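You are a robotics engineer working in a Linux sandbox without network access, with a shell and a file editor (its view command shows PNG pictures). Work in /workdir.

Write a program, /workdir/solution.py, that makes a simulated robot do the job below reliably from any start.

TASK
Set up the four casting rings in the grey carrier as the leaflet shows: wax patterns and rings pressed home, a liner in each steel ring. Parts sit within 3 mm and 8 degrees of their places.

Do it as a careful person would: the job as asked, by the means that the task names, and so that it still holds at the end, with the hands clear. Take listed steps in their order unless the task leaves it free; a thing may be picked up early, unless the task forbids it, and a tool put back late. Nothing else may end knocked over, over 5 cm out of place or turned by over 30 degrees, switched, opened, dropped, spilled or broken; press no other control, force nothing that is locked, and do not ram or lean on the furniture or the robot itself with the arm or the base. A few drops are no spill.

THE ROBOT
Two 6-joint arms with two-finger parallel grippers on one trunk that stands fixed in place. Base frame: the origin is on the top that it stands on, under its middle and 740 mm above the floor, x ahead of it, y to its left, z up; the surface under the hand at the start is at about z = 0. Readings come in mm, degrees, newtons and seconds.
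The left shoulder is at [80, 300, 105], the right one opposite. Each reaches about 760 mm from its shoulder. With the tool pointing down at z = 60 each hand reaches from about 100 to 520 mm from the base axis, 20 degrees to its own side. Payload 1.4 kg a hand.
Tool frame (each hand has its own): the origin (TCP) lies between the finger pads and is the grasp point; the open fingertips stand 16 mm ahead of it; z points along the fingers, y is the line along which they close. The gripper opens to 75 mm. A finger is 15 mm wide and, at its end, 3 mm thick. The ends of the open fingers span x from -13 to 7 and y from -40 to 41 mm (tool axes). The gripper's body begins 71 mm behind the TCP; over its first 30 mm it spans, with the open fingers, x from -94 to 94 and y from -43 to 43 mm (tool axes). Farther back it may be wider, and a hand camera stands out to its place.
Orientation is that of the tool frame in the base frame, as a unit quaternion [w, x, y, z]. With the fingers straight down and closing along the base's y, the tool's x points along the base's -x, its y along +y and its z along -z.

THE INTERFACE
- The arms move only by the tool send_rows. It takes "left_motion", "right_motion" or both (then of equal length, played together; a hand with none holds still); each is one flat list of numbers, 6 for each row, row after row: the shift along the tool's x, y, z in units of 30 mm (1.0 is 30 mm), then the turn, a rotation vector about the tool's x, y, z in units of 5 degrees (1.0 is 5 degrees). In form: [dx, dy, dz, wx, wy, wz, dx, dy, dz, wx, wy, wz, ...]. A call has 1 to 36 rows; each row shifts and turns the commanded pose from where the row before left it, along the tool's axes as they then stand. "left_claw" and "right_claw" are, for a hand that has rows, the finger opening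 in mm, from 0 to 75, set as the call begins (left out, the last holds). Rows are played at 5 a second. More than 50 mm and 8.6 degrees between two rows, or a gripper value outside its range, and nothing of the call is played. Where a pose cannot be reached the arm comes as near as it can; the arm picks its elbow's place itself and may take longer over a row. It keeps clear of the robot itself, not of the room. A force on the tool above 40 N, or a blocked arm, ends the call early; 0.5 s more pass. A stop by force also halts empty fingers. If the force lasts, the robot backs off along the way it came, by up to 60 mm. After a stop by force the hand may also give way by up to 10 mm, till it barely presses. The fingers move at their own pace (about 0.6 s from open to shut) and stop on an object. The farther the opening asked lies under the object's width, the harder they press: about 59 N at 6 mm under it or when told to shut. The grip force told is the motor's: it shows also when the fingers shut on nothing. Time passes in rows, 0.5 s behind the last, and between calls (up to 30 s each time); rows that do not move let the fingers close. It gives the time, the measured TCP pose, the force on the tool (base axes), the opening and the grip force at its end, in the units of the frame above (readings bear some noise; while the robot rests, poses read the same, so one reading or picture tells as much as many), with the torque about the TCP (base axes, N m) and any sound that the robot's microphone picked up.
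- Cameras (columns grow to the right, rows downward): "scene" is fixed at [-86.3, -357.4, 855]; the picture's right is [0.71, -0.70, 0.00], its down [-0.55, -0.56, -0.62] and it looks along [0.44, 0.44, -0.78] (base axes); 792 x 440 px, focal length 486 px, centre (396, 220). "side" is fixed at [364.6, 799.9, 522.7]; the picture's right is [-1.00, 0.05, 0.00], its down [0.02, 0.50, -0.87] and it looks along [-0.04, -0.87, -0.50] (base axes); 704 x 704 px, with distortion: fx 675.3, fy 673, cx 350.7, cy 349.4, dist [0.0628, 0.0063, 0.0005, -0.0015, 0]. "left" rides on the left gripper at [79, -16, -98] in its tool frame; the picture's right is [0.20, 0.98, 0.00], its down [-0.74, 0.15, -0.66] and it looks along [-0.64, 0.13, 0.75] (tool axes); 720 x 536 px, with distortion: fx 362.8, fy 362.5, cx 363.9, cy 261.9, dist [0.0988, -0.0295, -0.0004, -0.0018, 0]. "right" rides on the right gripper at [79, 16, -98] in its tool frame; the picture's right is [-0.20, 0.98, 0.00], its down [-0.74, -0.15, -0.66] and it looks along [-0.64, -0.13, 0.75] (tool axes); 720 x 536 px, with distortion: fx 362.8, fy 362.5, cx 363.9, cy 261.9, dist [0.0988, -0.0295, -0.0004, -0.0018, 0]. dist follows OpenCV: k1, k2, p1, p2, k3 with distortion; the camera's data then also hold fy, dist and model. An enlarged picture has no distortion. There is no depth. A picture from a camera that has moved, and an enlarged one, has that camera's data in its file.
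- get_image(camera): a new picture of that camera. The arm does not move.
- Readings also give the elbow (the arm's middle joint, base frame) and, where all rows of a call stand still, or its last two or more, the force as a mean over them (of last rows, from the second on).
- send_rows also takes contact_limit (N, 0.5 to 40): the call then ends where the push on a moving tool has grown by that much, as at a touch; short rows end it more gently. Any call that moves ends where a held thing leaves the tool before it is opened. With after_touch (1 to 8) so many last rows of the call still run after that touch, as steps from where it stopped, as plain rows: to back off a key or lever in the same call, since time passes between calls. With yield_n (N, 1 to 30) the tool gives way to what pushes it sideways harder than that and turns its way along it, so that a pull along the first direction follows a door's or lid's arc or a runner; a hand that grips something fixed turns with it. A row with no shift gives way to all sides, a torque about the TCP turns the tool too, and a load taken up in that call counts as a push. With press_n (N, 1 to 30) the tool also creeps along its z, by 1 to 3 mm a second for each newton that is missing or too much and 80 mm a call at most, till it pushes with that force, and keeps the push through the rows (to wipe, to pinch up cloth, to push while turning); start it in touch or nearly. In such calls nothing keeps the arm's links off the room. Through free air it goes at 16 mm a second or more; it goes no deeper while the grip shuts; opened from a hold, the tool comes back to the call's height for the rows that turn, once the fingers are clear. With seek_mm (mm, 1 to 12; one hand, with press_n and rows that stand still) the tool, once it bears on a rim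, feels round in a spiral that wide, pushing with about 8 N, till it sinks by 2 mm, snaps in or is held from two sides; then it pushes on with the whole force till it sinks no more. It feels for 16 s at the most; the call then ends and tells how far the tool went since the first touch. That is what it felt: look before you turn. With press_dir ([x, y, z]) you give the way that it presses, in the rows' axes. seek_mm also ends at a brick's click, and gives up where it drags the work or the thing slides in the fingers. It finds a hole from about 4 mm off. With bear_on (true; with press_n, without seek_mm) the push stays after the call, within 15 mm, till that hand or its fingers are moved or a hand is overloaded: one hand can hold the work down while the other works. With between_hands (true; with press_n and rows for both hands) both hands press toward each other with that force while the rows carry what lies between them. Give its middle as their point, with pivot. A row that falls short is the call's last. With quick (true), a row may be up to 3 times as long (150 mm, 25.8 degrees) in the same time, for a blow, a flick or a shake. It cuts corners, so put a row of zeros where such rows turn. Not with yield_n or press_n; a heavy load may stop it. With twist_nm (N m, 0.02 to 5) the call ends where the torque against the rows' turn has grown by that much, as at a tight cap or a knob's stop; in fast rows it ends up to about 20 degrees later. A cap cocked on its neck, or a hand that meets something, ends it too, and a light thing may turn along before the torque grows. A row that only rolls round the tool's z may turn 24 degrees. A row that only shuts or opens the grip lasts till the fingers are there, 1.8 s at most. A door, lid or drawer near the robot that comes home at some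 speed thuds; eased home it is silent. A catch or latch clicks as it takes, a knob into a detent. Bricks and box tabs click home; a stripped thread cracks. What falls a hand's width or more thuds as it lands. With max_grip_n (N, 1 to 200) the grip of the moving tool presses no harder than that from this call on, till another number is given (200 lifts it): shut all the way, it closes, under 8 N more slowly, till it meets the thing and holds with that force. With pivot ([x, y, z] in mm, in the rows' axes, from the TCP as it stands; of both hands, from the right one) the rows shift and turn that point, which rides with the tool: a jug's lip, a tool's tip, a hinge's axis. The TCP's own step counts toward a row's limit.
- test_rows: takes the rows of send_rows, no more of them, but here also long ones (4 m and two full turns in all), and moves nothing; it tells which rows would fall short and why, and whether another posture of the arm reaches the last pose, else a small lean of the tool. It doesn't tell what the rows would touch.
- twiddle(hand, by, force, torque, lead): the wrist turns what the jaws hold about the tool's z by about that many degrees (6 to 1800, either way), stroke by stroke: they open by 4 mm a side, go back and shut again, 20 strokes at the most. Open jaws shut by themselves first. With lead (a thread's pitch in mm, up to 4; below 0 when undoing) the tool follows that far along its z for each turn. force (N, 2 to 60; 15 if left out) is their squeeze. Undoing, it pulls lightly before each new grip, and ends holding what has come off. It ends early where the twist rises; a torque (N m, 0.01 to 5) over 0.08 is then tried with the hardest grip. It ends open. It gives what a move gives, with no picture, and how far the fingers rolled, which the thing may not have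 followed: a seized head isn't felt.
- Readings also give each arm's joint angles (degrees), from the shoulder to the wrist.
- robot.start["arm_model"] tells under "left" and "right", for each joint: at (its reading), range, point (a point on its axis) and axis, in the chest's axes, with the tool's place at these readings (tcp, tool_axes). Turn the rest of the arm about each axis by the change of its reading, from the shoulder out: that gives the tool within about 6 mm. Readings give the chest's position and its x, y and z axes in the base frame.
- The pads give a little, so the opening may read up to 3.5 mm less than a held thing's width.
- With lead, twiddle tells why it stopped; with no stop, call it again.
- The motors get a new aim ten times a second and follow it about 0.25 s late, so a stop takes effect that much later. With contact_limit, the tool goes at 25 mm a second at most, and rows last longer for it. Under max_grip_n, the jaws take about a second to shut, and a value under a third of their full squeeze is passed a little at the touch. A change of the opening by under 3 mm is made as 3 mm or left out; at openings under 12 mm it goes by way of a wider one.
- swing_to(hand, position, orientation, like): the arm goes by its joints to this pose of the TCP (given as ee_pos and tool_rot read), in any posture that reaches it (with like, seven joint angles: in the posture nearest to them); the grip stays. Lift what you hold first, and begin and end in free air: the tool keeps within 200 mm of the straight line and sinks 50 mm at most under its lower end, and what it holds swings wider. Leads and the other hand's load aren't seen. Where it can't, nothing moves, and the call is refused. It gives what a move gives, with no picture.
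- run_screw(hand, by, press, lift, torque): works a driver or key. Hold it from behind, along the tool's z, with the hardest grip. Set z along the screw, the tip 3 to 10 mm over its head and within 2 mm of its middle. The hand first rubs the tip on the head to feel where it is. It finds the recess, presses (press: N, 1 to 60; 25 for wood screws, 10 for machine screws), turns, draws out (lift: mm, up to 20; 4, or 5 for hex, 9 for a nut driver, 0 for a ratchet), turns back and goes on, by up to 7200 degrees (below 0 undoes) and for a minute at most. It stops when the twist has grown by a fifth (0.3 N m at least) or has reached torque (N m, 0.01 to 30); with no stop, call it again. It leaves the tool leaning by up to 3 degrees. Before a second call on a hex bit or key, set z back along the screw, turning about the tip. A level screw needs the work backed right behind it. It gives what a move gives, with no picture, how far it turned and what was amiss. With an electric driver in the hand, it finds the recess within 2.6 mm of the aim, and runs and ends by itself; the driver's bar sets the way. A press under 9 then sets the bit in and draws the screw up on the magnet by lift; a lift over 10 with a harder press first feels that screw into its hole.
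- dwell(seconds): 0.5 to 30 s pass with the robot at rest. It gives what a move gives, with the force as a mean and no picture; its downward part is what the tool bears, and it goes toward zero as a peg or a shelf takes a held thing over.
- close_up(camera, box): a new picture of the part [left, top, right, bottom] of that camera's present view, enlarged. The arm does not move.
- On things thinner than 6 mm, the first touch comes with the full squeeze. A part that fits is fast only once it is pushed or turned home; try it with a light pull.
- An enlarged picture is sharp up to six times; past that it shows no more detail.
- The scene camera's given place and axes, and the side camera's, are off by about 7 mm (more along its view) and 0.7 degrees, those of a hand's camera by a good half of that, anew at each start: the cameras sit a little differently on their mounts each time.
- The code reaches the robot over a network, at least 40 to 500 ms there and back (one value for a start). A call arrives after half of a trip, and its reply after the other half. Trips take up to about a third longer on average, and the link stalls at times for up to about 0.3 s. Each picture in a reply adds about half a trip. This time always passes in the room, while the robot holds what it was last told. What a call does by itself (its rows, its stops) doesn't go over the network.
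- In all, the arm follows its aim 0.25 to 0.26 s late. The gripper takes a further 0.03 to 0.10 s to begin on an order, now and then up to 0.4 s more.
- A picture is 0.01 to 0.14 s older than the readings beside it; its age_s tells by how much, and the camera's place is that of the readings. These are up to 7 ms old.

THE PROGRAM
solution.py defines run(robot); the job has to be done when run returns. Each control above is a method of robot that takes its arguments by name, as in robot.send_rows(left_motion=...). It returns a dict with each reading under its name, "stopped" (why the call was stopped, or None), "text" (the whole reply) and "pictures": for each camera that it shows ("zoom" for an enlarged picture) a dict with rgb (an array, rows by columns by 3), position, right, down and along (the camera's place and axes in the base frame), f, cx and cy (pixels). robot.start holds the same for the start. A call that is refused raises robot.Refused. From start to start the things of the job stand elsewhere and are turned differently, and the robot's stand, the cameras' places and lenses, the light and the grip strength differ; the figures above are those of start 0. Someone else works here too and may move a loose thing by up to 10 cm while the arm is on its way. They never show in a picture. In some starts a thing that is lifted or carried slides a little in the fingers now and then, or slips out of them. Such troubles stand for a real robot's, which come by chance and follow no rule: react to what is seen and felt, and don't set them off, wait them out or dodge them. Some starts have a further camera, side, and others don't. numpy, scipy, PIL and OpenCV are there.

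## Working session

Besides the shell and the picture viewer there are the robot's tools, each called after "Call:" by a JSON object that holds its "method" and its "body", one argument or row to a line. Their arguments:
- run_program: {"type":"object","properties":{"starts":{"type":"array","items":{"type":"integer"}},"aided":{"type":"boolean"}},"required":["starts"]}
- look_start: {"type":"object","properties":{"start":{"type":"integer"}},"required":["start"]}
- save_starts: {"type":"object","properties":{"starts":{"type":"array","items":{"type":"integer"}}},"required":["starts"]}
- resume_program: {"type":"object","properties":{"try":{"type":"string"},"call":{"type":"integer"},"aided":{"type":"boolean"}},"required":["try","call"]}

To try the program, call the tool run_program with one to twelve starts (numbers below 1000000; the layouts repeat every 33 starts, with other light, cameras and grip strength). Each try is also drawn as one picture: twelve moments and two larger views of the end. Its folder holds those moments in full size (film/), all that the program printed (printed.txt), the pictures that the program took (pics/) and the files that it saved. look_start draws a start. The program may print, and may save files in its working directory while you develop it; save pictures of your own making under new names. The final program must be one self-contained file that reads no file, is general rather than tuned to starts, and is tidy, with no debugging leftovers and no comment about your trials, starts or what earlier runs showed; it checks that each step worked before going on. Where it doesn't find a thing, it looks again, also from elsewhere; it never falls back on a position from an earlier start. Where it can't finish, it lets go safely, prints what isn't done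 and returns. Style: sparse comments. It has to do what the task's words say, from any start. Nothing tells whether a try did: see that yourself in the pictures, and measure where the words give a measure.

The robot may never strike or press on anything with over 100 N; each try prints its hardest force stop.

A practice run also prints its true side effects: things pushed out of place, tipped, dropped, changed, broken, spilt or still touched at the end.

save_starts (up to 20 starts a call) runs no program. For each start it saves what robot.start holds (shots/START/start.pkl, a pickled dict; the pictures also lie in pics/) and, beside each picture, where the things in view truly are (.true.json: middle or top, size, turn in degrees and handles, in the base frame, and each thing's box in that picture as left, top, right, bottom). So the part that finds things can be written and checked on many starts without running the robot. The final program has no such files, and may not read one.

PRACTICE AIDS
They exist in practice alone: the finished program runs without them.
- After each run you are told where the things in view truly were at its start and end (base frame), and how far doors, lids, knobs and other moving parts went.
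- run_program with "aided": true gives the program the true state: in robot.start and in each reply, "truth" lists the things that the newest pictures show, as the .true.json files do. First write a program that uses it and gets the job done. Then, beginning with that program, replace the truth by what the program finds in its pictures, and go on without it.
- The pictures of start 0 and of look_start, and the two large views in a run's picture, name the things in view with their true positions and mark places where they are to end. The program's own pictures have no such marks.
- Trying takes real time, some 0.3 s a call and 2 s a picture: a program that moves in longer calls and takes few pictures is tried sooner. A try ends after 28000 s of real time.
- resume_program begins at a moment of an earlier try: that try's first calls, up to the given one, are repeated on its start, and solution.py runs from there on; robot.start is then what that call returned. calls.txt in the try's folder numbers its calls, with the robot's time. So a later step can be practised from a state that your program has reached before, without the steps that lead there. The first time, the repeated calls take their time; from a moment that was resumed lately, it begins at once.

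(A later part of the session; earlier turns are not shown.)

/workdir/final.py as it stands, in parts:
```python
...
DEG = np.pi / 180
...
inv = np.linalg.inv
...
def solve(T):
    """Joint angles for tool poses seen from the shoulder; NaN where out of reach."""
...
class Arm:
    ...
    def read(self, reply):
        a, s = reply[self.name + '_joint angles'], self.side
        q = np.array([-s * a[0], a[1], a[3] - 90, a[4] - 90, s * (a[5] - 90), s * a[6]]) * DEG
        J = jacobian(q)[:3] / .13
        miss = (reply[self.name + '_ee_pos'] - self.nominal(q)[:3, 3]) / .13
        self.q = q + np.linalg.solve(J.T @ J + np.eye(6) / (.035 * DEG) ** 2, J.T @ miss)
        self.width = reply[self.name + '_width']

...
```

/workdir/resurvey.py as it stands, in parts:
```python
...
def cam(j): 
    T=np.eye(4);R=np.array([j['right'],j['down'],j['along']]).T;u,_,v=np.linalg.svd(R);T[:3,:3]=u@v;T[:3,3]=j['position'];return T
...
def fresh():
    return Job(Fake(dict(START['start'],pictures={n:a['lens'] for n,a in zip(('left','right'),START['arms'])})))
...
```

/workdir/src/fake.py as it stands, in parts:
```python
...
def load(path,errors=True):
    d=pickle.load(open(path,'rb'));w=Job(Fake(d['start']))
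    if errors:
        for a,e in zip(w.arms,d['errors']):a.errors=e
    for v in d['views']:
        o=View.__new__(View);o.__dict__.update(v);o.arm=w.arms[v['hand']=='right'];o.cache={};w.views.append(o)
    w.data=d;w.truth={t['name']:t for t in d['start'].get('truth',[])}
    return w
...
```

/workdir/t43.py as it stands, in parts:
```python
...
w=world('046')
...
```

```bash
cd /workdir; cat src/b_arm.py; cat src/c_view.py
```

```text
# ---------------------------------------------------------------- one arm

STIFFNESS = np.array([80, 80, 80, 10, 10, 10.])
FRICTION = np.array([.42, .7, .9, 1.2, 1.1, 1.]) * DEG
JITTER = np.array([.12, .18, .18, .2, .2, .2]) * DEG
# What is calibrated: the arm's mount, the camera's mount, joint offsets, joint flex and backlash.
ERROR_MEAN = np.r_[np.zeros(18), np.array([0, .03, .03, .45, .6, .5, -.17, -.07, -.03, -.06, -.12, -.07]) * DEG]
ERROR_SPREAD = np.r_[10, 5, 4, np.array([.7, 1, .7]) * DEG, 3, 3, 3, [.4 * DEG] * 3, [3 * DEG] * 6,
                     np.array([.01, .08, .08, .25, .25, .25] + [.07] * 6) * DEG]


class Arm:
    def __init__(self, robot, name):
        self.robot, self.name, self.side = robot, name, 1 if name == 'left' else -1
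        self.shoulder = shift(60, 300 * self.side, 105)
        self.mount = shift(78.6, -16.3 * self.side, -98) @ turn(Z, -(90 + 11.7 * self.side) * DEG) \
            @ turn(X, 41.06 * DEG) @ turn(Z, np.pi)
        self.low, self.high = np.array([[-145, -88, -88, -178, -88, -118], [145, 118, 85, -2, 88, 118]]) * DEG
        self.lens = robot.start['pictures'][name]
        self.errors, self.cast = ERROR_MEAN.copy(), np.zeros(2, np.float32)
        self.lag_precision = np.tile(np.diag([1 / .3, 1 / .1, 1 / .4, 1 / .1]) ** 2, (6, 1, 1))
        self.lag_evidence = np.array([self.lag_precision[j] @ [FRICTION[j], .05 * DEG, 0, 0] for j in range(6)])
        self.held, self.in_hand, self.taken_at, self.fingertip = None, None, None, None
        self.partner, self.subject, self.anchor, self.shyness = None, None, None, 0
        self.read(robot.start)
        self.aim, self.opening = self.q.copy(), self.width

    def call(self, control, **arguments):
        """Works one of the robot's controls and listens for the part at hand to snap home."""
        try:
            reply = getattr(self.robot, control)(**arguments)
        except self.robot.Refused as reason:
            raise Refusal(str(reason)) from reason
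        if self.subject and 'heard: snap' in reply['text']:
            self.subject.snapped = self.subject.snaps
        return reply

    def move(self, control, **arguments):
        """Reads both arms after a move, since the resting one creeps."""
        reply = self.call(control, **arguments)
        for arm in (self, self.partner):
            arm.read(reply)
        return reply

    def read(self, reply):
        a, s = reply[self.name + '_joint angles'], self.side
        q = np.array([-s * a[0], a[1], a[3] - 90, a[4] - 90, s * (a[5] - 90), s * a[6]]) * DEG
        J = jacobian(q)[:3] / .13
        miss = (reply[self.name + '_ee_pos'] - self.nominal(q)[:3, 3]) / .13
        self.q = q + np.linalg.solve(J.T @ J + np.eye(6) / (.035 * DEG) ** 2, J.T @ miss)
        self.width = reply[self.name + '_width']

    def nominal(self, q):
        return self.shoulder @ frames(q)[6]

    def bent(self, q, strain=0., errors=None):
        """True joint angles for motor angles q; strain is the aim's lead over them."""
        e = self.errors if errors is None else errors
        return q + e[12:18] + e[18:24] * gravity(q) + e[24:30] * np.tanh(4 * strain / DEG)

    def base(self, errors=None):
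        return self.shoulder @ twist((self.errors if errors is None else errors)[:6])

    def lens_pose(self, errors=None):
        return self.mount @ twist((self.errors if errors is None else errors)[6:12])

    def tool_at(self, q, strain=0., errors=None):
        return self.base(errors) @ frames(self.bent(q, strain, errors))[6]

    @property
    def tool(self):
        return self.tool_at(self.q, self.aim - self.q)

    def joints_for(self, T):
        true = solve(inv(self.base()) @ T)
        return 2 * true - self.bent(true)

    def slack(self, q):
        """The distance to the nearest joint limit."""
        return np.nan_to_num(np.minimum(q - self.low, self.high - q).min(-1), nan=-1)

    def balls(self, q, width, load=True):
        """The balls of the hand with its load, then of the wrist, the forearm and the upper arm."""
        F, base, hand = frames(self.bent(q)), self.base(), hand_balls(self.side, width)
        if load and self.held:
            hand = np.vstack([hand, place_balls(self.in_hand, self.held.shape.balls)])
        return np.concatenate([place_balls(base @ F[k], b) for k, b in [(6, hand), *LIMBS.items()]], -2)

    def body_gap(self, q, balls):
        """The distance from the arm's balls to the trunk, the arms' roots and its own upper arm."""
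        p, r = balls[..., :3], balls[..., 3]
        F = frames(self.bent(q))
        shoulder, elbow = ((self.base() @ f)[..., None, :3, 3] for f in F[1:3])
        near, far = (segment_distance(p, (60, y, 0), (60, y, 90)) - 66 for y in (300 * self.side, -300 * self.side))
        own = np.minimum(near, segment_distance(p, shoulder, elbow) - 56)
        trunk = np.minimum.reduce([far, segment_distance(p, (0, 0, 0), (-200, 0, 700)) - 45,
                                   segment_distance(p, (0, 0, 0), (0, 0, 60)) - 68])
        wrist_ahead = (inv(F[0]) @ F[4])[..., 0, 3] - 40
        return np.minimum.reduce([(own - r)[..., :-10].min(-1), (trunk - r)[..., :-3].min(-1), wrist_ahead])

    def zone_gap(self, q, width):
        """The distance from the hand, as the controller reckons it, to the zones that it keeps round the arms' roots."""
        balls = place_balls(self.nominal(q), hand_balls(self.side, width))
        p = balls[..., :3]
        p[..., 1] = abs(p[..., 1])
        gap = np.minimum(segment_distance(p, (64, 221, 39), (64, 379, 39)) - 46, length(p - (60, 300, 92)) - 78)
        return (gap - balls[..., 3]).min(-1)

    def lag_terms(self, q, way):
        load = gravity(q)
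        return np.stack([way, way * abs(load), np.ones(6), load], -1)

    def lead(self, q, way):
        """How far the aim must lie beyond q to overcome friction and sag, short of what counts as a blocked arm."""
        weights = np.linalg.solve(self.lag_precision, self.lag_evidence[..., None])[..., 0]
        lead = (self.lag_terms(q, way) * weights).sum(-1)
        return lead / max(1, length(jacobian(q)[:3] @ lead) / 22)

    def learn_lag(self, way):
        terms = self.lag_terms(self.q, way) * abs(way)[:, None] / .2
        self.lag_precision += terms[:, :, None] * terms[:, None, :]
        self.lag_evidence += terms * (self.aim - self.q)[:, None] / .2

    def play(self, aims, hold=1, width=None, test=False, **options):
        """Sends joint aims as rows, split so that no row is too long."""
        path = [self.aim]
        for aim in list(aims) + [aims[-1]] * hold:
            aim = np.clip(aim, self.low + .2 * DEG, self.high - .2 * DEG)
            for count in itertools.count(1):
                q = np.linspace(path[-1], aim, count + 1)
                steps = self.steps(q)
                if length(steps[:, :3]).max() < 45 and length(steps[:, 3:]).max() < 8.2 * DEG:
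                    break
            path += list(q[1:])
        if width is not None:
            self.opening = options[self.name + '_claw'] = float(width)
        for i in range(0, len(path) - 1, 36):
            q = np.array(path[i:i + 37])
            rows = {self.name + '_motion': (self.steps(q) / np.repeat([30, 5 * DEG], 3)).ravel().tolist()}
            if test and 'fall short' in self.call('test_rows', **rows)['text']:
                note('refused', self.robot.last['text'][:200], q[0] / DEG, q[-1] / DEG)
                self.shyness += 12
                raise Refusal('the arm cannot go there')
            reply = self.move('send_rows', **rows, **options)
            self.aim = q[-1]
            if reply['stopped'] or 'out of reach' in reply['text']:
                note('short', [l for l in reply['text'].split('\n') if not l.startswith(('left_', 'right_', 'chest', 'clock'))], self.q / DEG, self.aim / DEG)
                self.shyness += 12 * (not reply['stopped'])
                self.recover()
                raise Setback(reply['stopped'] or 'the arm fell short')
            if self.held and self.width < 1:
                raise Setback('it slipped from the fingers')

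    def steps(self, q):
        T = self.nominal(q)
        return untwist(inv(T[:-1]) @ T[1:])

    def swing(self, q):
        """Sets the commanded pose absolutely."""
        T = self.nominal(q)
        self.move('swing_to', hand=self.name, position=T[:3, 3].tolist(),
                  orientation=np.roll(Rotation.from_matrix(T[:3, :3]).as_quat(), 1).tolist())
        self.aim = q.copy()

    def recover(self):
        """After a stop the commanded poses of both arms are unknown: rises into free air and sets them anew."""
        if not self.held and self.width > self.opening + 2:
            self.opening = min(75., self.width + 10)
            self.move('send_rows', **{self.name + '_motion': [0.] * 12, self.name + '_claw': self.opening})
        T = self.nominal(self.q)
        count = int(np.clip((120 - T[2, 3]) / 10, 1, 7))
        row = np.r_[T[2, :3] / 3, 0, 0, 0]
        self.move('send_rows', **{self.name + '_motion': np.tile(row, count).tolist()})
        for arm, q in ((self, self.q), (self.partner, self.partner.aim)):
            try:
                arm.swing(np.clip(q, arm.low + DEG, arm.high - DEG))
            except Refusal:
                arm.aim = arm.q.copy()

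    def follow(self, path, step=40., hold=1, **options):
        """Moves through joint waypoints, leading each joint by its friction."""
        aims, last, way = [], self.q, np.zeros(6)
        for q in path:
            travel = q - last
            way = np.where(abs(travel) > .1 * DEG, np.sign(travel), way)
            reach = abs(jacobian(q)[:3] @ travel).sum()
            count = int(max(reach / step, abs(travel).max() / (step * .19 * DEG))) + 1
            lead = self.lead(q, way)
            aims += [p + lead for p in np.linspace(last, q, count + 1)[1:]] + [q + lead] * (count > 2)
            last = q
        self.play(aims, hold, test=True, **options)
        if hold:
            self.learn_lag(way * (abs(travel) > 2 * DEG))

    def glide(self, goal, step=12., **options):
        """Moves the tool to a pose along a straight line."""
        start = self.tool
        move = np.r_[goal[:3, 3] - start[:3, 3], untwist(inv(start) @ goal)[3:]]
        count = int(max(length(move[:3]) / step, length(move[3:]) / (5 * DEG))) + 1
        poses = [shift(*move[:3] * t) @ start @ twist(np.r_[0, 0, 0, move[3:] * t])
                 for t in np.linspace(0, 1, count + 1)[1:]]
        path = self.joints_for(np.array(poses))
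        if self.slack(path).min() < -2 * DEG:
            raise Setback('out of reach')
        self.follow(path, **options)

    def rise(self, height):
        """Lifts the tool straight up as far as it can go, and the rest of the way with the shoulder."""
        path = self.joints_for(shift(z=np.linspace(0, height, int(height / 12) + 2)[1:]) @ self.tool)
        within = np.logical_and.accumulate(self.slack(path) > min(0, self.slack(self.q) - DEG))
        path = list(path[within])
        if not within.all():
            q = path[-1] if path else self.q
            path.append(q + height * (1 - within.mean()) / jacobian(q)[2, 1] * np.eye(6)[1])
        self.follow(path)

    def grip(self, width, force=None):
        options = {} if force is None else {'max_grip_n': float(force)}
        self.play([self.aim], hold=0, width=width, **options)

    def step_joints(self, change):
        """Moves only the joints with a change; friction keeps the others where they are."""
        way = np.sign(change)
        lead = self.lead(self.q, way)
        lead += way * np.clip(way * (self.aim - self.q - lead), 0, 2 * DEG)
        self.play([np.where(way != 0, self.q + change + lead, self.aim)], hold=2)

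    def settle(self, point, goal, weights, tolerance, attitude, tries=8):
        """Brings a point of the tool to a goal. Each joint that moves adds its own jitter, so few are used."""
        for attempt in range(tries + 1):
            T = self.tool
            miss, held_up = weights @ (goal - apply(T, point)), attempt and length(goal - apply(T, point)) > 15
            if length(miss) < tolerance or attempt == tries or held_up:
                return length(miss) < tolerance
            twist_weights = np.array([.25, .25, .1]) / DEG
            miss = np.r_[miss, twist_weights * untwist(attitude @ inv(T))[3:]]
            J = jacobian(self.bent(self.q), point)
            J = np.vstack([weights @ J[:3], twist_weights[:, None] * J[3:]])
            options = []
            for used in itertools.product((0, 1), repeat=6):
                change = np.linalg.lstsq(J * used, miss, rcond=1e-6)[0] * used
                if any(used) and self.slack(self.q + change) > min(1.5 * DEG, self.slack(self.q) - .1 * DEG):
                    cost = ((J @ change - miss) ** 2).sum() + ((J * used * JITTER) ** 2).sum()
                    options.append((cost, tuple(change)))
            if not options:
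                return False
            self.step_joints(np.array(min(options)[1]))

    def descent(self, q, point):
        """The joint change that lowers a point of the tool by 1 mm: the shoulder alone, if its lever is long enough."""
        J = jacobian(self.bent(q), point)
        straight = np.r_[0, np.linalg.lstsq(J[:, 1:4], -np.eye(6)[2], rcond=None)[0], 0, 0]
        share = np.clip((190 + J[2, 1]) / 40, 0, 1)
        return share * straight + (1 - share) * np.eye(6)[1] / max(-J[2, 1], 150)

    def lower(self, point, height):
        """Lowers a point of the tool to a height. Gives how far it stays above."""
        for attempt in range(3):
            above = apply(self.tool, point)[2] - height
            if above < .7 or attempt and above > 4.5:
                break
            self.step_joints(min(above, 12 if attempt == 0 else 3) * self.descent(self.q, point))
        return apply(self.tool, point)[2] - height

    def hover(self, goal, point, height):
        """The pose from which lowering a point by this height leads to a goal."""
        q = self.joints_for(goal)
        if np.isnan(q).any():
            raise Setback('out of reach')
        return self.tool_at(q - height * self.descent(q, point))

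    def line_up(self, goal, point, height, tolerance, tries=8):
        """Brings a point of the tool to where lowering takes it to the goal. Tells whether it is there."""
        hover = self.hover(goal, point, height)
        drift = (apply(goal, point) - apply(hover, point)) / height
        weights = np.array([[1, 0, drift[0]], [0, 1, drift[1]], [0, 0, .25 * tolerance]])
        if tries and length(untwist(inv(hover @ shift(*point)) @ self.tool @ shift(*point)) * [1, 1, 1, 120, 120, 40]) > 6:
            self.glide(hover)
        return self.settle(point, apply(hover, point), weights, tolerance, hover, tries)

    def press(self, goal, point, force):
        """Pushes straight down at a point of the tool, by aiming each joint beyond a goal as far as its spring asks."""
        q = self.joints_for(goal)
        rest = q + self.lead(q, np.zeros(6))
        bend = -force / 1000 * jacobian(self.bent(q), point)[2] / STIFFNESS
        self.play(np.vstack([np.linspace(self.aim, rest, 4)[1:], np.linspace(rest, rest + bend, 11)[1:]]), hold=3)
        note('   force', np.array(self.robot.last[self.name + '_ft_force']), apply(self.tool, point) - apply(goal, point))
        self.play(np.linspace(self.aim, self.q + self.lead(self.q, np.zeros(6)), 5)[1:], hold=2)


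# ---------------------------------------------------------------- pictures

TABLE_CHROMA = np.array([-.23, -.09])
HUES = {name: k + 1 for k, name in enumerate(('red', 'yellow', 'green', 'blue', 'table', 'grey'))}


class View:
    """An undistorted picture from a hand camera, whole or enlarged around a point."""

    def __init__(self, arm, others, point=None, half=None):
        self.arm, self.q, self.strain, self.width = arm, arm.q.copy(), arm.aim - arm.q, arm.width
        self.others = others
        self.update()
        picture = arm.call('close_up', camera=arm.name, box=self.box(point, half))['pictures']['zoom']
        self.rgb, self.f, self.centre = picture['rgb'], picture['f'], np.array([picture['cx'], picture['cy']])
        self.cache = {}

    def box(self, point, half):
        lens = self.arm.lens
        size = np.array(lens['rgb'].shape[1::-1])
        if point is None:
            return [0, 0, *size.tolist()]
        p = apply(inv(self.pose), point)
        ray = p[:2] / p[2]
        r2 = min(ray @ ray, 1.5)
        middle = ray * (1 + lens['dist'][0] * r2 + lens['dist'][1] * r2 ** 2) * lens['f'] + [lens['cx'], lens['cy']]
        extent = size * np.clip(2 * half * lens['f'] / p[2] / size[1], 1 / 6, 1)
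        corner = np.clip(middle - extent / 2, 0, size - extent)
        return [int(v) for v in (*corner, *(corner + extent))]

    def update(self):
        self.pose = self.arm.tool_at(self.q, self.strain) @ self.arm.lens_pose()

    def shifted(self, by):
        view = copy.copy(self)
        view.pose = shift(*by) @ self.pose
        return view

    @property
    def eye(self):
        return self.pose[:3, 3]

    def project(self, points):
        p = (points - self.eye) @ self.pose[:3, :3]
        return p[..., :2] / np.maximum(p[..., 2:], 1e-3) * self.f + self.centre

    def rays(self, pixels):
        xy = (np.asarray(pixels, float) - self.centre) / self.f
        return np.concatenate([xy, np.ones_like(xy[..., :1])], -1) @ self.pose[:3, :3].T

    def on_plane(self, pixels, z):
        rays = self.rays(pixels)
        return self.eye + rays * (z - self.eye[2]) / np.minimum(rays[..., 2:], -1e-3)

    def sample(self, image, pixels):
        size = np.array(self.rgb.shape[1::-1])
        x, y = np.moveaxis(np.clip((pixels + .5) * image.shape[1] / size[0], 0,
                                   np.array(image.shape[1::-1]) - 1).astype(int), -1, 0)
        return image[y, x]

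    def cached(self, key, make):
        if key not in self.cache:
            self.cache[key] = make()
        return self.cache[key]

    def robot_depth(self):
        """For each pixel, the distance from which on the robot hides things."""
        def make():
            height, width = self.rgb.shape[:2]
            rays = unit(self.rays(grid(np.arange(1.5, height, 4), np.arange(1.5, width, 4))[:, ::-1]))
            hand = np.vstack([finger_balls(np.vstack([FINGER_FILLING, FINGER[12:]]), self.width), BODY])
            hand = place_balls(self.pose @ inv(self.arm.lens_pose()), hand)
            image = hits(self.eye, rays, np.vstack([hand, self.others]) * [1, 1, 1, 1.12] + [0, 0, 0, .8])
            image = image.reshape(-1, len(np.arange(1.5, width, 4)))
            image[[0, -1]] = image[:, [0, -1]] = 0
            return image
        return self.cached('depth', make)

    def shows(self, points):
        return self.sample(self.robot_depth(), self.project(points)) > length(points - self.eye)

    def chroma(self):
        """Log ratios of red and blue to green."""
        level = np.log(cv2.GaussianBlur(self.rgb.astype(np.float32), (0, 0), .8) + 3)
        return level[..., ::2] - level[..., 1:2]

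    def hues(self):
        def make():
            u, v = np.moveaxis(self.chroma() - self.arm.cast, -1, 0)
            tests = [(u > .42) & (v > -.4), (v < -.42) & (u > -.15) & (u < .45), (u < -.42) & (v < -.19),
                     (u < -.17) & (v > .2), np.hypot(u - TABLE_CHROMA[0], v - TABLE_CHROMA[1]) < .085,
                     np.hypot(u, v) < .3]
            return np.uint8(np.select(tests, list(HUES.values())) * (self.rgb.max(-1) > 22))
        return self.cached('hues', make)

    def colour(self, name):
        return np.uint8(self.hues() == HUES[name])

    def has_colour(self, name, points):
        return self.sample(self.hues(), self.project(points)) == HUES[name]

    def tint(self, colour, pixels):
        """How much an edge at each pixel counts for a thing of this colour, if one is given."""
        if colour is None:
            return np.ones(pixels.shape[:-1])
        return self.sample(self.cached(colour, lambda: cv2.dilate(self.colour(colour), np.ones((7, 7)))), pixels) * .5 + .5

    def edges(self, blur):
        """Edge direction (as a doubled angle) and saturated strength, at a scale in pixels."""
        scale = max(1, 2 ** int(round(np.log2(blur / 1.3))))

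        def make():
            small = cv2.resize(self.rgb, None, fx=1 / scale, fy=1 / scale, interpolation=cv2.INTER_AREA)
            level = np.log(cv2.GaussianBlur(small.astype(np.float32), (0, 0), 1.1) + 20)
            gy, gx = np.gradient(level, axis=(0, 1))
            xx, xy, yy = (gx * gx).sum(-1), (gx * gy).sum(-1), (gy * gy).sum(-1)
            return np.float16(np.stack([xx - yy, 2 * xy], -1) / (xx + yy + .035 ** 2)[..., None])
        return self.cached(scale, make)

    def normals(self, points, tangents):
        pixels = self.project(points)
        return pixels, unit(self.project(points + .1 * tangents) - pixels)[..., ::-1] * [1, -1]

    def agreement(self, points, tangents, slack, colour=None):
        """From -1 to 1, whether an edge runs along each tangent within about slack mm."""
        pixels, n = self.normals(points, tangents)
        field = self.sample(self.edges(slack * self.f / length(points.reshape(-1, 3).mean(0) - self.eye)), pixels)
        along = field[..., 0] * (n[..., 0] ** 2 - n[..., 1] ** 2) + field[..., 1] * 2 * n[..., 0] * n[..., 1]
        return along * self.shows(points) * self.tint(colour, pixels)

    def nearest_edges(self, pixels, normals, window):
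        """Along each normal, the offset to the best edge within a window, and whether there is one."""
        blur = np.clip(window / 4, .6, 3)
        t = np.arange(-np.ceil(window + 2 * blur), np.ceil(window + 2 * blur) + .1, .5)
        image = self.rgb.astype(np.float32)
        along = normals[:, ::-1] * [1, -1]
        profile = 0
        for aside in (-1.5, 0, 1.5):
            at = (pixels[:, None] + aside * along[:, None] + t[:, None] * normals[:, None]).astype(np.float32)
            profile = profile + cv2.remap(image, at, None, cv2.INTER_LINEAR, borderMode=cv2.BORDER_REPLICATE) / 3
        slope = length(ndimage.gaussian_filter1d(profile, 2 * blur, axis=1, order=1)) * 2
        slope /= profile.mean((1, 2))[:, None] + 30
        a, b, c = slope[:, :-2], slope[:, 1:-1], slope[:, 2:]
        worth = np.sqrt(b) * (b > a) * (b >= c) * (b > .018) * np.maximum(1 - (t[1:-1] / window) ** 2, 0)
        rows, k = np.arange(len(pixels)), worth.argmax(1)
        a, b, c = a[rows, k], b[rows, k], c[rows, k]
        return t[k + 1] + .25 * (a - c) / np.minimum(a - 2 * b + c, -1e-9), worth[rows, k] > 0


def look_poses(arm, point, distances, count, tilts=(-45, 30)):
    """Random joint angles from which the camera sees a point above its fingers."""
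    T = tool_pose(np.zeros(3), rng.uniform(-np.pi, np.pi, count), rng.uniform(*tilts, count) * DEG,
                  rng.uniform(-20, 20, count) * DEG)
    camera = T @ arm.lens_pose()
    ray = unit(np.c_[rng.uniform(-.5, .5, count), rng.uniform(-.45, -.25, count), np.ones(count)])
    ray = (camera[:, :3, :3] @ ray[..., None])[..., 0]
    T[:, :3, 3] = point - ray * rng.uniform(*distances, (count, 1)) - camera[:, :3, 3]
    q = arm.joints_for(T)
    return q[arm.slack(q) > 4 * DEG]


def hits(eye, rays, balls):
    """How far each ray goes before it passes through a ball."""
    along = np.float32(rays) @ np.float32(balls[:, :3] - eye).T
    least = np.sqrt(np.maximum(length(balls[:, :3] - eye) ** 2 - balls[:, 3] ** 2, 400), dtype=np.float32)
    return np.where(along > least, along, np.float32(1e6)).min(-1)


def blocked(eye, points, balls):
    return hits(eye, unit(points - eye), balls) < length(points - eye)
```

```bash
cd /workdir; d=$(ls -d runs/048_start5037); ls $d | head -30; ls $d/pics | head -20; cat $d/pics/000_left.json; echo; f=$(ls $d/pics/*_zoom.json | head -1); echo $f; cat $f; head -30 $d/calls.txt | cut -c1-300
```

```text
calls.txt
film
film.png
pics
printed.txt
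solution.py
000_left.json
000_left.png
000_right.json
000_right.png
000_scene.json
000_scene.png
000_side.json
000_side.png
011_zoom.json
011_zoom.png
014_zoom.json
014_zoom.png
018_zoom.json
018_zoom.png
021_zoom.json
021_zoom.png
025_zoom.json
025_zoom.png
028_zoom.json
028_zoom.png
{"position": [318.3, 277.7, 221.8], "right": [-0.2115, 0.9772, -0.0193], "down": [0.7439, 0.1738, 0.6453], "along": [0.6339, 0.1221, -0.7636], "f": 362.8, "cx": 363.9, "cy": 261.9, "fy": 362.5, "dist": [0.0988, -0.0295, -0.0004, -0.0018, 0], "model": "radial", "age_s": 0.022}
runs/048_start5037/pics/011_zoom.json
{"position": [199.6, 410.7, 311.0], "right": [-0.5648, -0.792, -0.2316], "down": [-0.8252, 0.5406, 0.1638], "along": [-0.0045, 0.2836, -0.9589], "f": 380.7, "cx": 361.9, "cy": 263.9, "age_s": 0.03}1 1.1 s swing_to
2 2.2 s swing_to
3 2.4 s test_rows
4 5.4 s send_rows
5 5.6 s test_rows
6 8.6 s send_rows
7 9.4 s test_rows
8 13.4 s send_rows
9 13.5 s close_up
10 13.8 s test_rows
11 17.6 s send_rows
12 17.8 s close_up
13 18.0 s test_rows
14 21.4 s send_rows
15 21.6 s close_up
16 21.8 s test_rows
17 23.8 s send_rows
18 24.0 s close_up
19 24.2 s test_rows
20 28.0 s send_rows
21 28.2 s close_up
22 28.4 s test_rows
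23 32.0 s send_rows
24 32.2 s close_up
25 32.5 s test_rows
26 40.4 s send_rows
27 40.5 s test_rows
28 41.5 s send_rows
29 41.7 s close_up
30 41.9 s test_rows
```

```bash
cd /workdir; cat src/a_geometry.py; cat t46.py; cat t45.py
```

```text
"""Sets up the four casting rings in the grey carrier. Lengths are in mm, angles in radians."""
import copy
import itertools
from collections import namedtuple

import cv2
import numpy as np
from scipy import ndimage
from scipy.optimize import least_squares
from scipy.spatial.transform import Rotation

DEG = np.pi / 180
X, Y, Z = 0, 1, 2
UP = np.array([0., 0., 1.])
rng = np.random.default_rng(0)
inv = np.linalg.inv


class Setback(Exception):
    """A step did not work and may be tried again."""


class Refusal(Setback):
    """The controller would not let an arm go that way."""


# A degenerate fit raises a ValueError.
FAILURES = Setback, ValueError


# ---------------------------------------------------------------- geometry

def shift(x=0., y=0., z=0.):
    x, y, z = np.broadcast_arrays(x, y, z)
    T = np.tile(np.eye(4), x.shape + (1, 1))
    T[..., 0, 3], T[..., 1, 3], T[..., 2, 3] = x, y, z
    return T


def turn(axis, angle):
    T = np.tile(np.eye(4), np.shape(angle) + (1, 1))
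    i, j = (axis + 1) % 3, (axis + 2) % 3
    T[..., i, i] = T[..., j, j] = np.cos(angle)
    T[..., j, i] = np.sin(angle)
    T[..., i, j] = -T[..., j, i]
    return T


def twist(v):
    """The pose for a shift and a rotation vector."""
    T = shift(*v[..., :3].T)
    T[..., :3, :3] = Rotation.from_rotvec(v[..., 3:]).as_matrix()
    return T


def nudged(T, x, pivot):
    """A pose shifted and turned in the frame of a pivot."""
    return pivot @ twist(x) @ inv(pivot) @ T


def untwist(T):
    return np.concatenate([T[..., :3, 3], Rotation.from_matrix(T[..., :3, :3]).as_rotvec()], -1)


def apply(T, points):
    points = np.asarray(points, float)
    origin = T[..., :3, 3] if points.ndim == 1 else T[..., None, :3, 3]
    return points @ np.swapaxes(T[..., :3, :3], -1, -2) + origin


def length(v):
    return np.linalg.norm(v, axis=-1)


def unit(v):
    return v / (length(v)[..., None] + 1e-12)


def lean(T):
    """The angle between a pose's z axis and the vertical."""
    return np.arccos(np.clip(T[..., 2, 2], -1, 1))


def grid(*axes):
    return np.stack(np.meshgrid(*axes, indexing='ij'), -1).reshape(-1, len(axes))


def spokes(count):
    """Directions all round the z axis, and the tangents there."""
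    return np.moveaxis(turn(Z, np.arange(count) * 2 * np.pi / count)[:, :3, :2], -1, 0)


def segment_distance(points, a, b):
    a, d = np.asarray(a, float), np.subtract(b, a)
    t = np.clip(((points - a) * d).sum(-1) / (d * d).sum(-1), 0, 1)
    return length(points - a - t[..., None] * d)


# ---------------------------------------------------------------- kinematics

LINKS = [((0, 0, 0), Z), ((20, 0, 0), Y), ((0, 0, 264), Y), ((245, 0, 60), Y), ((0, 0, -74), X), ((0, 0, 0), Z)]
DOWN = np.diag([-1., 1., -1., 1.])
FLANGE = DOWN @ shift(44, 0, 166.25)
MASSES = [(1, (0, 0, 132), 1.2), (2, (122, 0, 30), 1.), (3, (30, 0, -44), .5), (4, (0, 0, 0), .4), (6, (-40, 0, -95), .7)]


def frames(q):
    """The frames after each joint, then the tool's, seen from the shoulder."""
    T, out = np.eye(4), []
    for j, (offset, axis) in enumerate(LINKS):
        T = T @ shift(*offset) @ turn(axis, q[..., j])
        out.append(T)
    return out + [T @ FLANGE]


def solve(T):
    """Joint angles for tool poses seen from the shoulder; NaN where out of reach."""
    wrist = T @ inv(FLANGE)
    x, y, z = np.moveaxis(wrist[..., :3, 3], -1, 0)
    heading = np.arctan2(y, x)
    M = turn(Z, -heading) @ wrist
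    pitch = np.arctan2(M[..., 0, 2], M[..., 2, 2])
    r, z = np.hypot(x, y) - 20 + 74 * np.sin(pitch), z + 74 * np.cos(pitch)
    upper, fore = 264., np.hypot(245., 60.)
    cosine = (r * r + z * z - upper ** 2 - fore ** 2) / (2 * upper * fore)
    bend = np.arccos(np.where(abs(cosine) < 1, cosine, np.nan))
    shoulder = np.arctan2(r, z) - np.arctan2(fore * np.sin(bend), upper + fore * cosine)
    elbow = bend - np.arctan2(245., 60.)
    return np.stack([heading, shoulder, elbow, pitch - shoulder - elbow, -np.arcsin(np.clip(M[..., 1, 2], -1, 1)),
                     np.arctan2(M[..., 1, 0], M[..., 1, 1])], -1)


def jacobian(q, point=(0, 0, 0)):
    F = frames(q)
    axes = np.array([F[j][:3, axis] for j, (_, axis) in enumerate(LINKS)])
    levers = apply(F[6], point) - np.array([f[:3, 3] for f in F[:6]])
    return np.vstack([np.cross(axes, levers).T, axes.T])


def gravity(q):
    """The torque of the arm's weight on each joint, in N m."""
    F = frames(q)
    torque = np.zeros(np.shape(q))
    for k, centre, mass in MASSES:
        for j, (_, axis) in enumerate(LINKS[:k + 1]):
            moment = np.cross(apply(F[k], centre) - F[j][..., :3, 3], UP * -.00981 * mass)
            torque[..., j] += (moment * F[j][..., :3, axis]).sum(-1)
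    return torque


def tool_pose(point, yaw, tilt, roll=0.):
    """Fingers down at a point; a positive tilt points them toward the camera's side."""
    return shift(*np.moveaxis(np.asarray(point, float), -1, 0)) @ turn(Z, yaw) @ DOWN @ turn(Y, tilt) @ turn(X, roll)


# The robot's shape as balls: (x, z, radius) for a finger, (x, y, z, radius) otherwise.
FINGER = np.array([(5, 14, 2), (1, 14, 2), (-3, 14, 2), (4, 7, 3), (-2, 7, 3), (-8, 7, 3), (3, -1, 4), (-6, -1, 4),
                   (-14, -1, 4), (2, -11, 5), (-10, -11, 5), (-21, -11, 5), (0, -23, 7), (-15, -23, 7), (-29, -23, 7),
                   (-2, -37, 9), (-21, -37, 9), (-40, -38, 9), (-3, -54, 11), (-28, -54, 11), (-52, -50, 11),
                   (-68, -57, 11), (-85, -62, 11), (-3, -68, 11), (-28, -68, 11), (-55, -68, 11)], float)
BODY = np.array([(x, y, -76, 16) for x in (-82, -57, -32, -7) for y in (-27, 0, 27)] + [(-80, 0, -98, 18)]
                + [(-44, 0, z, 32) for z in (-100, -125, -150, -175)], float)
BRACKET = np.array([(x, -.14 * (x + 44), .14 * x - 121, 8) for x in range(-5, 71, 15)] + [(86, -18, -107, 18)], float)
LIMBS = {3: np.array([(50, 0, -74, 38), (72, 0, -74, 36), (35, 0, -29, 34), (0, 0, 0, 42)], float),
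         2: np.array([(245 * t, 0, 60 * t, 46) for t in (.8, .6, .4, .2, 0)]),
         1: np.array([(0, 0, 264 * t, 42) for t in (.8, .6, .4, .2, 0)])}


FINGER_FILLING = np.array([(x, 16 - back, r) for back in 11 * 1.14 ** np.arange(14) - 10 for r in [1.4 + .14 * back]
                           for x in np.linspace(7 - r, r - 5 - .82 * back, 7)])


def finger_balls(finger, width):
    x, z, r = np.repeat(finger, 2, 0).T
    return np.c_[x, (width / 2 + .8 * r) * np.tile([-1, 1], len(finger)), z, r]


def hand_balls(side, width):
    return np.vstack([finger_balls(FINGER, width), BODY, BRACKET * [1, side, 1, 1]])


def place_balls(T, balls):
    centres = apply(T, balls[:, :3])
    return np.concatenate([centres, np.broadcast_to(balls[:, 3:], centres.shape[:-1] + (1,))], -1)
exec(open('/workdir/src/fake.py').read())
import re
ims=[]
for d in sorted(glob.glob('/workdir/runs/0[34]*'))[::-1]:
    cks=sorted(int(f.split('ck')[-1][:-4]) for f in glob.glob(d+'/ck*.pkl'))
    if len(cks)<10: continue
    row=[]
    for c in (cks[0],cks[-2]):
        H=pickle.load(open(d+'/ck%d.pkl'%c,'rb'))['clutter']['height']
        im=cv2.applyColorMap(np.uint8(H[40:130,0:90]*2.3),cv2.COLORMAP_JET)*(H[40:130,0:90,None]>0)
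        im=cv2.resize(np.ascontiguousarray(im[::-1,::-1]).astype(np.uint8),None,fx=1.9,fy=1.9,interpolation=cv2.INTER_NEAREST)
        cv2.putText(im,d.split('start')[-1]+' c%d'%c,(2,12),0,.4,(255,255,255),1);im[0]=im[:,0]=90
        row.append(im)
    ims.append(np.hstack(row))
ims=ims[:32];ims+=[0*ims[0]]*(-len(ims)%4)
cv2.imwrite('m1.png',np.vstack([np.hstack(ims[i:i+4]) for i in range(0,len(ims),4)]))
exec(open('/workdir/src/fake.py').read())
import re,multiprocessing as mp,time
def note(*a): pass
cases=[]
for d in sorted(glob.glob('/workdir/runs/0[34]*')):
    if d.split('/')[-1]<'036' or not os.path.exists(d+'/log.txt'): continue
    L=open(d+'/log.txt').read().split('\n');ck=None
    for l in L:
        m=re.match(r'\[(\d+)\] ===== (.*) t=',l)
        if m: ck,name,first=int(m[1]),m[2],True
        m=re.match(r'\[\d+\] plan (.*) worth (\S+) .* True Grip',l)
        if m and m[1]==name and first: cases.append((d.split('/')[-1],ck,name,float(m[2])));first=False
print(len(cases))
orig=Planner.free_moves
def limited(self,part):
    moves=np.vstack([orig(self,part) for _ in range(2)])
    return moves[apply(moves,part.centre)[:,1]<self.carrier.pose[1,3]+270][:240]
def go(c):
    run,ck,name,worth=c
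    try: w=world(run,ck)
    except Exception as e: return None
    if w.carrier.pose[1,3]>60: return None
    p=next(p for p in w.parts if p.name==name)
    if p.pose is None: return None
    for a in w.arms:a.subject=p
    out=[]
    for f in (orig,limited):
        Planner.free_moves=f
        pl=w.plan(p,False,0)
        out.append((round(pl.worth,1),None if pl.move is None else round(apply(pl.move,p.centre)[1])) if pl else None)
    return c,out
with mp.Pool(os.cpu_count()) as P:
    for r in P.imap(go,cases):
        if r: print(*r,flush=True)
```

```bash
cd /workdir; cat > t47.py <<'E'
exec(open('/workdir/resurvey.py').read().split("if __name__")[0])
d='/workdir/runs/048_start5037';w=fresh();arm=w.arms[0]
j=json.load(open(d+'/pics/000_left.json'));print(cam(j)@inv(arm.mount))
F=sorted(glob.glob(d+'/pics/*_zoom.png'),key=lambda f:int(f.split('/')[-1].split('_')[0]))
for f in F[:42]:
    j=json.load(open(f[:-4]+'.json'))
    print(f[-12:],j['f'],j['cx'],j['cy'],[ (solve(inv(a.shoulder)@cam(j)@inv(a.mount))/DEG).round(0) for a in w.arms])
E
python3 t47.py
```

```text
[[ -1.    -0.01  -0.01 395.71]
 [ -0.01   1.    -0.02 292.52]
 [  0.01  -0.02  -1.   122.62]
 [  0.     0.     0.     1.  ]]
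011_zoom.png 380.7 361.9 263.9 [array([ 81., -14.,  23.,  -5., -34.,  47.]), array([ 88.,  nan,  nan,  nan, -33.,  61.])]
014_zoom.png 380.7 361.9 263.9 [array([ 32.,   1.,   1., -30., -15.,  78.]), array([ 72.,  nan,  nan,  nan, -29.,  61.])]
018_zoom.png 380.7 361.9 263.9 [array([ -7.,  -6.,  16., -20., -17.,  99.]), array([ 67.,  nan,  nan,  nan, -14.,  44.])]
021_zoom.png 380.7 361.9 263.9 [array([ -4., -14.,  12., -14., -31., 111.]), array([ 71.,  nan,  nan,  nan, -21.,  50.])]
025_zoom.png 380.7 361.9 263.9 [array([-45., -31.,  38., -30., -28.,  85.]), array([ 78.,  nan,  nan,  nan,  -1., -21.])]
028_zoom.png 380.7 361.9 263.9 [array([-42.,  29., -32., -33.,  12.,  92.]), array([ 46.,  39., -49.,  -7., -35.,  37.])]
034_zoom.png 380.7 361.9 263.9 [array([ 28.,  35., -44.,  -5.,   7., -45.]), array([ 65.,  nan,  nan,  nan,  -3., -58.])]
037_zoom.png 380.7 361.9 263.9 [array([  40.,    2.,   -6.,   -8.,   25., -110.]), array([  74.,   nan,   nan,   nan,   15., -121.])]
041_zoom.png 380.7 361.9 263.9 [array([  93.,  -12.,   15.,   -6.,    4., -110.]), array([ 91.,  nan,  nan,  nan,   4., -84.])]
045_zoom.png 380.7 361.9 263.9 [array([ -31.,    1.,    0.,  -15.,   29., -113.]), array([  59.,   nan,   nan,   nan,  -12., -174.])]
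052_zoom.png 380.7 361.9 263.9 [array([-78.,  nan,  nan,  nan,  23., -54.]), array([-48.,   1.,  14.,  -6.,  33., -64.])]
055_zoom.png 380.7 361.9 263.9 [array([-61.,  nan,  nan,  nan,  27., -66.]), array([ -10.,   23.,  -16.,  -16.,   36., -103.])]
059_zoom.png 380.7 361.9 263.9 [array([-66.,  nan,  nan,  nan,   4., -22.]), array([ 28.,  -3.,   4.,  -6.,   9., -93.])]
062_zoom.png 380.7 361.9 263.9 [array([-50.,  nan,  nan,  nan,  13., -32.]), array([ 36.,  25., -12., -26.,  10., -97.])]
066_zoom.png 380.7 361.9 263.9 [array([-76.,  nan,  nan,  nan,   2.,  11.]), array([ 33., -26.,  22., -16.,  39., -82.])]
069_zoom.png 380.7 361.9 263.9 [array([-81.,  nan,  nan,  nan,   0.,   9.]), array([  48.,  -35.,   40.,  -27.,   25., -102.])]
073_zoom.png 380.7 361.9 263.9 [array([-62.,  nan,  nan,  nan,   0., 162.]), array([ 15.,  -1.,   3.,  -6., -14., 109.])]
080_zoom.png 380.7 361.9 263.9 [array([-12., -25.,  40., -17., -36., -86.]), array([  73.,   nan,   nan,   nan,   -5., -150.])]
083_zoom.png 380.7 361.9 263.9 [array([-72.,   5.,   9., -20.,  22.,  34.]), array([ 73.,  13.,  -0., -22., -21., -84.])]
087_zoom.png 380.7 361.9 263.9 [array([-23., -20.,  37., -33., -22., 105.]), array([ 72.,  nan,  nan,  nan, -12.,  27.])]
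090_zoom.png 380.7 361.9 263.9 [array([-21.,  19.,  -1., -25., -14., 103.]), array([ 55.,  nan,  nan,  nan, -10.,  48.])]
094_zoom.png 380.7 361.9 263.9 [array([-21.,  17.,   1.,  -9., -17.,  13.]), array([ 58.,  nan,  nan,  nan,   5., -41.])]
097_zoom.png 380.7 361.9 263.9 [array([-53.,  21., -11., -16.,   1.,  40.]), array([ 55.,  28., -21.,  -5.,  -7., -44.])]
100_zoom.png 380.7 361.9 263.9 [array([-50., -11.,  20., -14.,  19.,  49.]), array([ 72.,  51., -63.,  -1., -15., -47.])]
104_zoom.png 380.7 361.9 263.9 [array([-58., -30.,  43., -33.,  27.,  50.]), array([ 80.,  56., -62.,   0., -33., -58.])]
107_zoom.png 380.7 361.9 263.9 [array([-37., -15.,  30., -33., -11., -36.]), array([  67.,   nan,   nan,   nan,  -14., -120.])]
110_zoom.png 380.7 361.9 263.9 [array([-11.,  -2.,  20., -35., -27., -73.]), array([  62.,   nan,   nan,   nan,  -23., -131.])]
114_zoom.png 380.7 361.9 263.9 [array([ -13.,   19.,   -2.,  -14.,  -33., -107.]), array([  55.,   nan,   nan,   nan,   -9., -153.])]
120_zoom.png 380.7 361.9 263.9 [array([-51.,  nan,  nan,  nan,  16., 158.]), array([ 29.,  16.,  -1., -28.,  40.,  90.])]
124_zoom.png 380.7 361.9 263.9 [array([-68.,  43., -40.,   6.,  35., 107.]), array([ 54., -11.,  33., -56., -11.,  10.])]
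127_zoom.png 380.7 361.9 263.9 [array([-73.,  -6.,  22., -12.,  34.,  69.]), array([ 80.,  21.,  -9., -33., -28., -57.])]
130_zoom.png 380.7 361.9 263.9 [array([-63., -21.,  37., -29.,  31.,  49.]), array([ 79.,  40., -33., -18., -32., -63.])]
134_zoom.png 380.7 361.9 263.9 [array([-68.,  18.,  -7.,   7.,  24.,  88.]), array([ 69.,   4.,  11., -45.,  -6., -28.])]
137_zoom.png 380.7 361.9 263.9 [array([-47.,  36., -30.,  -0.,   0.,  51.]), array([ 48.,  33., -26.,  -8.,   6., -22.])]
141_zoom.png 380.7 361.9 263.9 [array([-57.,  23., -11.,   7.,   4., 135.]), array([ 60.,  14.,   0., -27.,  15.,  39.])]
144_zoom.png 380.7 361.9 263.9 [array([-60.,  -4.,  18., -23.,  14., 149.]), array([ 73.,  24., -15., -13., -16.,  42.])]
147_zoom.png 380.7 361.9 263.9 [array([-42.,  nan,  nan,  nan,  12., 128.]), array([ 36.,  39., -36., -11.,  22.,  70.])]
151_zoom.png 380.7 361.9 263.9 [array([-59.,  37., -37.,  19.,  -8., -25.]), array([  50.,   17.,   -7.,   -8.,   21., -108.])]
154_zoom.png 380.7 361.9 263.9 [array([-50.,  nan,  nan,  nan,  21., -43.]), array([  29.,   25.,   -4.,  -39.,   28., -109.])]
160_zoom.png 557.3 424.3 385.9 [array([-45., -11.,  43., -20., -15.,  55.]), array([ 75.,  nan,  nan,  nan,  18., -38.])]
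163_zoom.png 569.0 192.0 392.7 [array([-46.,   3.,  28.,  -8.,  -5., 108.]), array([ 70.,  41., -27., -20.,  23.,  15.])]
167_zoom.png 920.5 376.1 516.3 [array([-73.,  -9.,  34., -19.,  -0.,  42.]), array([ 80.,  31., -14., -22.,   3., -88.])]
```

```bash
cd /workdir; ls runs | wc -l; ls runs | tail -60 | tr '\n' ' '; echo; ls runs/046_start4036 | tr '\n' ' ' | cut -c1-1500; echo; cat src/x_dev.py
```

```text
98
038_start41 039_start48 039_start49 039_start50 039_start51 039_start52 039_start53 040_start54 040_start56 040_start57 040_start59 040_start60 040_start82 041_start61 041_start62 041_start63 041_start64 041_start65 041_start66 042_start36 042_start38 042_start39 042_start46 042_start95 042_start96 043_start2013 043_start2017 043_start2022 043_start2028 043_start2035 043_start2044 044_start3004 044_start3010 044_start3015 044_start3021 044_start3028 044_start3035 045_start4028 045_start4034 045_start4036 045_start4040 045_start4045 045_start4049 045_start4052 045_start4054 046_start4036 047_start4036 047_start5019 047_start5021 047_start5022 047_start5027 047_start5029 048_start5032 048_start5033 048_start5036 048_start5037 048_start5040 048_start5043 048_start5045 048_start5046 
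calls.txt ck149.pkl ck173.pkl ck193.pkl ck281.pkl ck328.pkl ck353.pkl ck374.pkl ck395.pkl ck414.pkl ck518.pkl ck539.pkl ck563.pkl ck601.pkl ck622.pkl ck644.pkl ck747.pkl ck770.pkl ck854.pkl ck877.pkl ck899.pkl ck930.pkl film film.png log.txt pics printed.txt solution.py v001.jpg v001.pkl v002.jpg v002.pkl v003.jpg v003.pkl v004.jpg v004.pkl v005.jpg v005.pkl v006.jpg v006.pkl v007.jpg v007.pkl v008.jpg v008.pkl v009.jpg v009.pkl v010.jpg v010.pkl v011.jpg v011.pkl v012.jpg v012.pkl v013.jpg v013.pkl v014.jpg v014.pkl v015.jpg v015.pkl v016.jpg v016.pkl v017.jpg v017.pkl v018.jpg v018.pkl v019.jpg v019.pkl v020.jpg v020.pkl v021.jpg v021.pkl v022.jpg v022.pkl v023.jpg v023.pkl v024.jpg v024.pkl v025.jpg v025.pkl v026.jpg v026.pkl v027.jpg v027.pkl v028.jpg v028.pkl v029.jpg v029.pkl v030.jpg v030.pkl v031.jpg v031.pkl v032.jpg v032.pkl v033.jpg v033.pkl v034.jpg v034.pkl v035.jpg v035.pkl v036.jpg v036.pkl v037.jpg v037.pkl v038.jpg v038.pkl v039.jpg v039.pkl v040.jpg v040.pkl v041.jpg v041.pkl v042.jpg v042.pkl v043.jpg v043.pkl v044.jpg v044.pkl v045.jpg v045.pkl v046.jpg v046.pkl v047.jpg v047.pkl v048.jpg v048.pkl v049.jpg v049.pkl v050.jpg v050.pkl v051.jpg v051.pkl v052.jpg v052.pkl v053.jpg v053.pkl v054.jpg v054.pkl v055.jpg v055.pkl v056.jpg v056.pkl v057.jpg v057.pkl v058.jpg v058.pkl v059.jpg v059.pkl v060.jpg v060.pkl v061.jpg v061.pkl v062.jpg v062.pkl v063.jpg v063.pkl v064.jpg v064.pkl v065.jpg v065.pkl v066.jpg v066.pkl v067.jpg v067.pkl v068.jpg v068.pkl v069.



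import os, pickle, time, resource
cv2.setNumThreads(1)
np.set_printoptions(precision=1, suppress=True, linewidth=170)
SAVE = True
LOG = dict(n=0, file=None, robot=None, part='')


def note(*a):
    with open('log.txt', 'a') as f:
        print('[%d]' % LOG['robot'].calls, *[round(float(x), 2) if isinstance(x, (float, np.floating)) else x for x in a], file=f)


def show(tag, views, part, pose, share, *extra, screens=()):
    LOG['n'] += 1
    ims = []
    for v in views:
        im = (255 * (v.rgb / 255.) ** .7).astype(np.uint8).copy()
        T = pose @ getattr(part, 'squash', np.eye(4))
        pts, _ = visible_outline(v, part.shape, T, 2., screens)
        for p in v.project(apply(T, pts)):
            cv2.circle(im, (int(round(p[0])), int(round(p[1]))), 1, (255, 0, 255), -1)
        cv2.putText(im, '%d %s %.2f' % (LOG['n'], tag, share), (8, 28), 0, .9, (255, 255, 255), 2)
        ims.append(cv2.resize(im, (720, 540)))
    cv2.imwrite('v%03d.jpg' % LOG['n'], np.hstack(ims)[..., ::-1])
    if SAVE:
        pickle.dump(dict(views=[{k: (v.name if k == 'arm' else v) for k, v in v.__dict__.items() if k != 'cache'} for v in views], pose=pose, name=getattr(part, 'name', 'carrier'),
                     screens=[(p.name, p.pose) for p in screens], extra=extra, squash=getattr(part, 'squash', None)), open('v%03d.pkl' % LOG['n'], 'wb'))
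    note('#%d' % LOG['n'], tag, 'share %.2f' % share, *extra)


class Proxy:
    def __init__(self, robot, calls=0):
        self.r, self.calls, self.start, self.Refused = robot, calls, robot.start, robot.Refused

    def __getattr__(self, name):
        if name.startswith('__') or name == 'r':
        def call(**k):
            self.calls += 1
            reply = getattr(self.r, name)(**k)
            if name != 'close_up':
                text = reply['text']
                odd = [l for l in text.split('\n') if any(w in l for w in ('sound', 'click', 'thud', 'crack', 'hear'))]
                if reply['stopped'] or odd:
                    note('!!', name, reply['stopped'], odd)
                self.last = reply
            return reply
        return call


def freeze(o):
    if isinstance(o, (Part, Carrier, Leaflet, Clutter, Arm)):
        return {k: v for k, v in o.__dict__.items() if k in ('guesses', 'tries', 'fumbles', 'presses', 'tried', 'cleared', 'pose', 'placed', 'snapped', 'done', 'doubted', 'missed', 'fingertip', 'errors', 'cast', 'lag_precision', 'lag_evidence', 'aim', 'opening', 'q', 'width', 'lens', 'in_hand', 'height', 'ground', 'table', 'bare')}


def checkpoint(w, part=None):
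    if part is not None:
        note('=====', part.name, 't=%.0f cpu=%.0f rss=%d' % (time.time() - LOG['t0'], time.process_time(), resource.getrusage(0).ru_maxrss // 1024))
    d = dict(parts=[freeze(p) for p in w.parts], carrier=freeze(w.carrier), leaflets=[freeze(l) for l in w.leaflets],
             clutter=freeze(w.clutter), arms=[freeze(a) for a in w.arms], held=[(a.held and a.held.name, a.taken_at, a.held and a.held.squash) for a in w.arms], calls=w.robot.calls, start={k: v for k, v in w.robot.start.items() if k != 'pictures'})
    pickle.dump(d, open('ck%d.pkl' % w.robot.calls, 'wb'))
    if part is not None and w.robot.calls > int(globals().get("LIMIT", 2000)):
        raise RuntimeError('too many calls')


def restore(path, robot):
    d = pickle.load(open(path, 'rb'))
    robot.start = dict(d['start'], pictures={n: a['lens'] for n, a in zip(('left', 'right'), d['arms'])})
    robot.calls = d['calls']
    w = Job(robot)
    for o, s in zip(w.parts + w.arms, d['parts'] + d['arms']):
        o.__dict__.update(s)
    for a, (name, taken, squash) in zip(w.arms, d.get('held', [])):
        if name:
            a.held, a.taken_at = next(p for p in w.parts if p.name == name), taken
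            a.held.squash = squash
    w.carrier, w.leaflets = Carrier(d['carrier']['pose']), [Leaflet(l['pose']) for l in d['leaflets']]
    w.clutter = Clutter.__new__(Clutter)
    w.clutter.__dict__.update(d['clutter'])
    w.clutter.explain([])
    for a in w.arms:
        a.subject = a.held or w.next_part() or w.parts[0]
    return w


def run(robot):
    import traceback
    robot = LOG['robot'] = Proxy(robot)
    LOG['t0'] = time.time()
    w = restore(RESUME, robot) if RESUME else Job(robot)
    try:
        if not RESUME:
            w.map_table()
            note('map', w.carrier.pose[:2, 3])
        experiment(w) if 'experiment' in globals() else w.work()
    except Exception:
        note(traceback.format_exc())
        print(traceback.format_exc()[-200:])
        if w.clutter is not None:
            checkpoint(w)
        return
    w.free_hands()
    checkpoint(w)
    note('END t=%.0f' % (time.time() - LOG['t0']))
    for part in w.parts:
        if not part.done:
            print(f'Not done: the {part.name} ({part.trouble}).')
```

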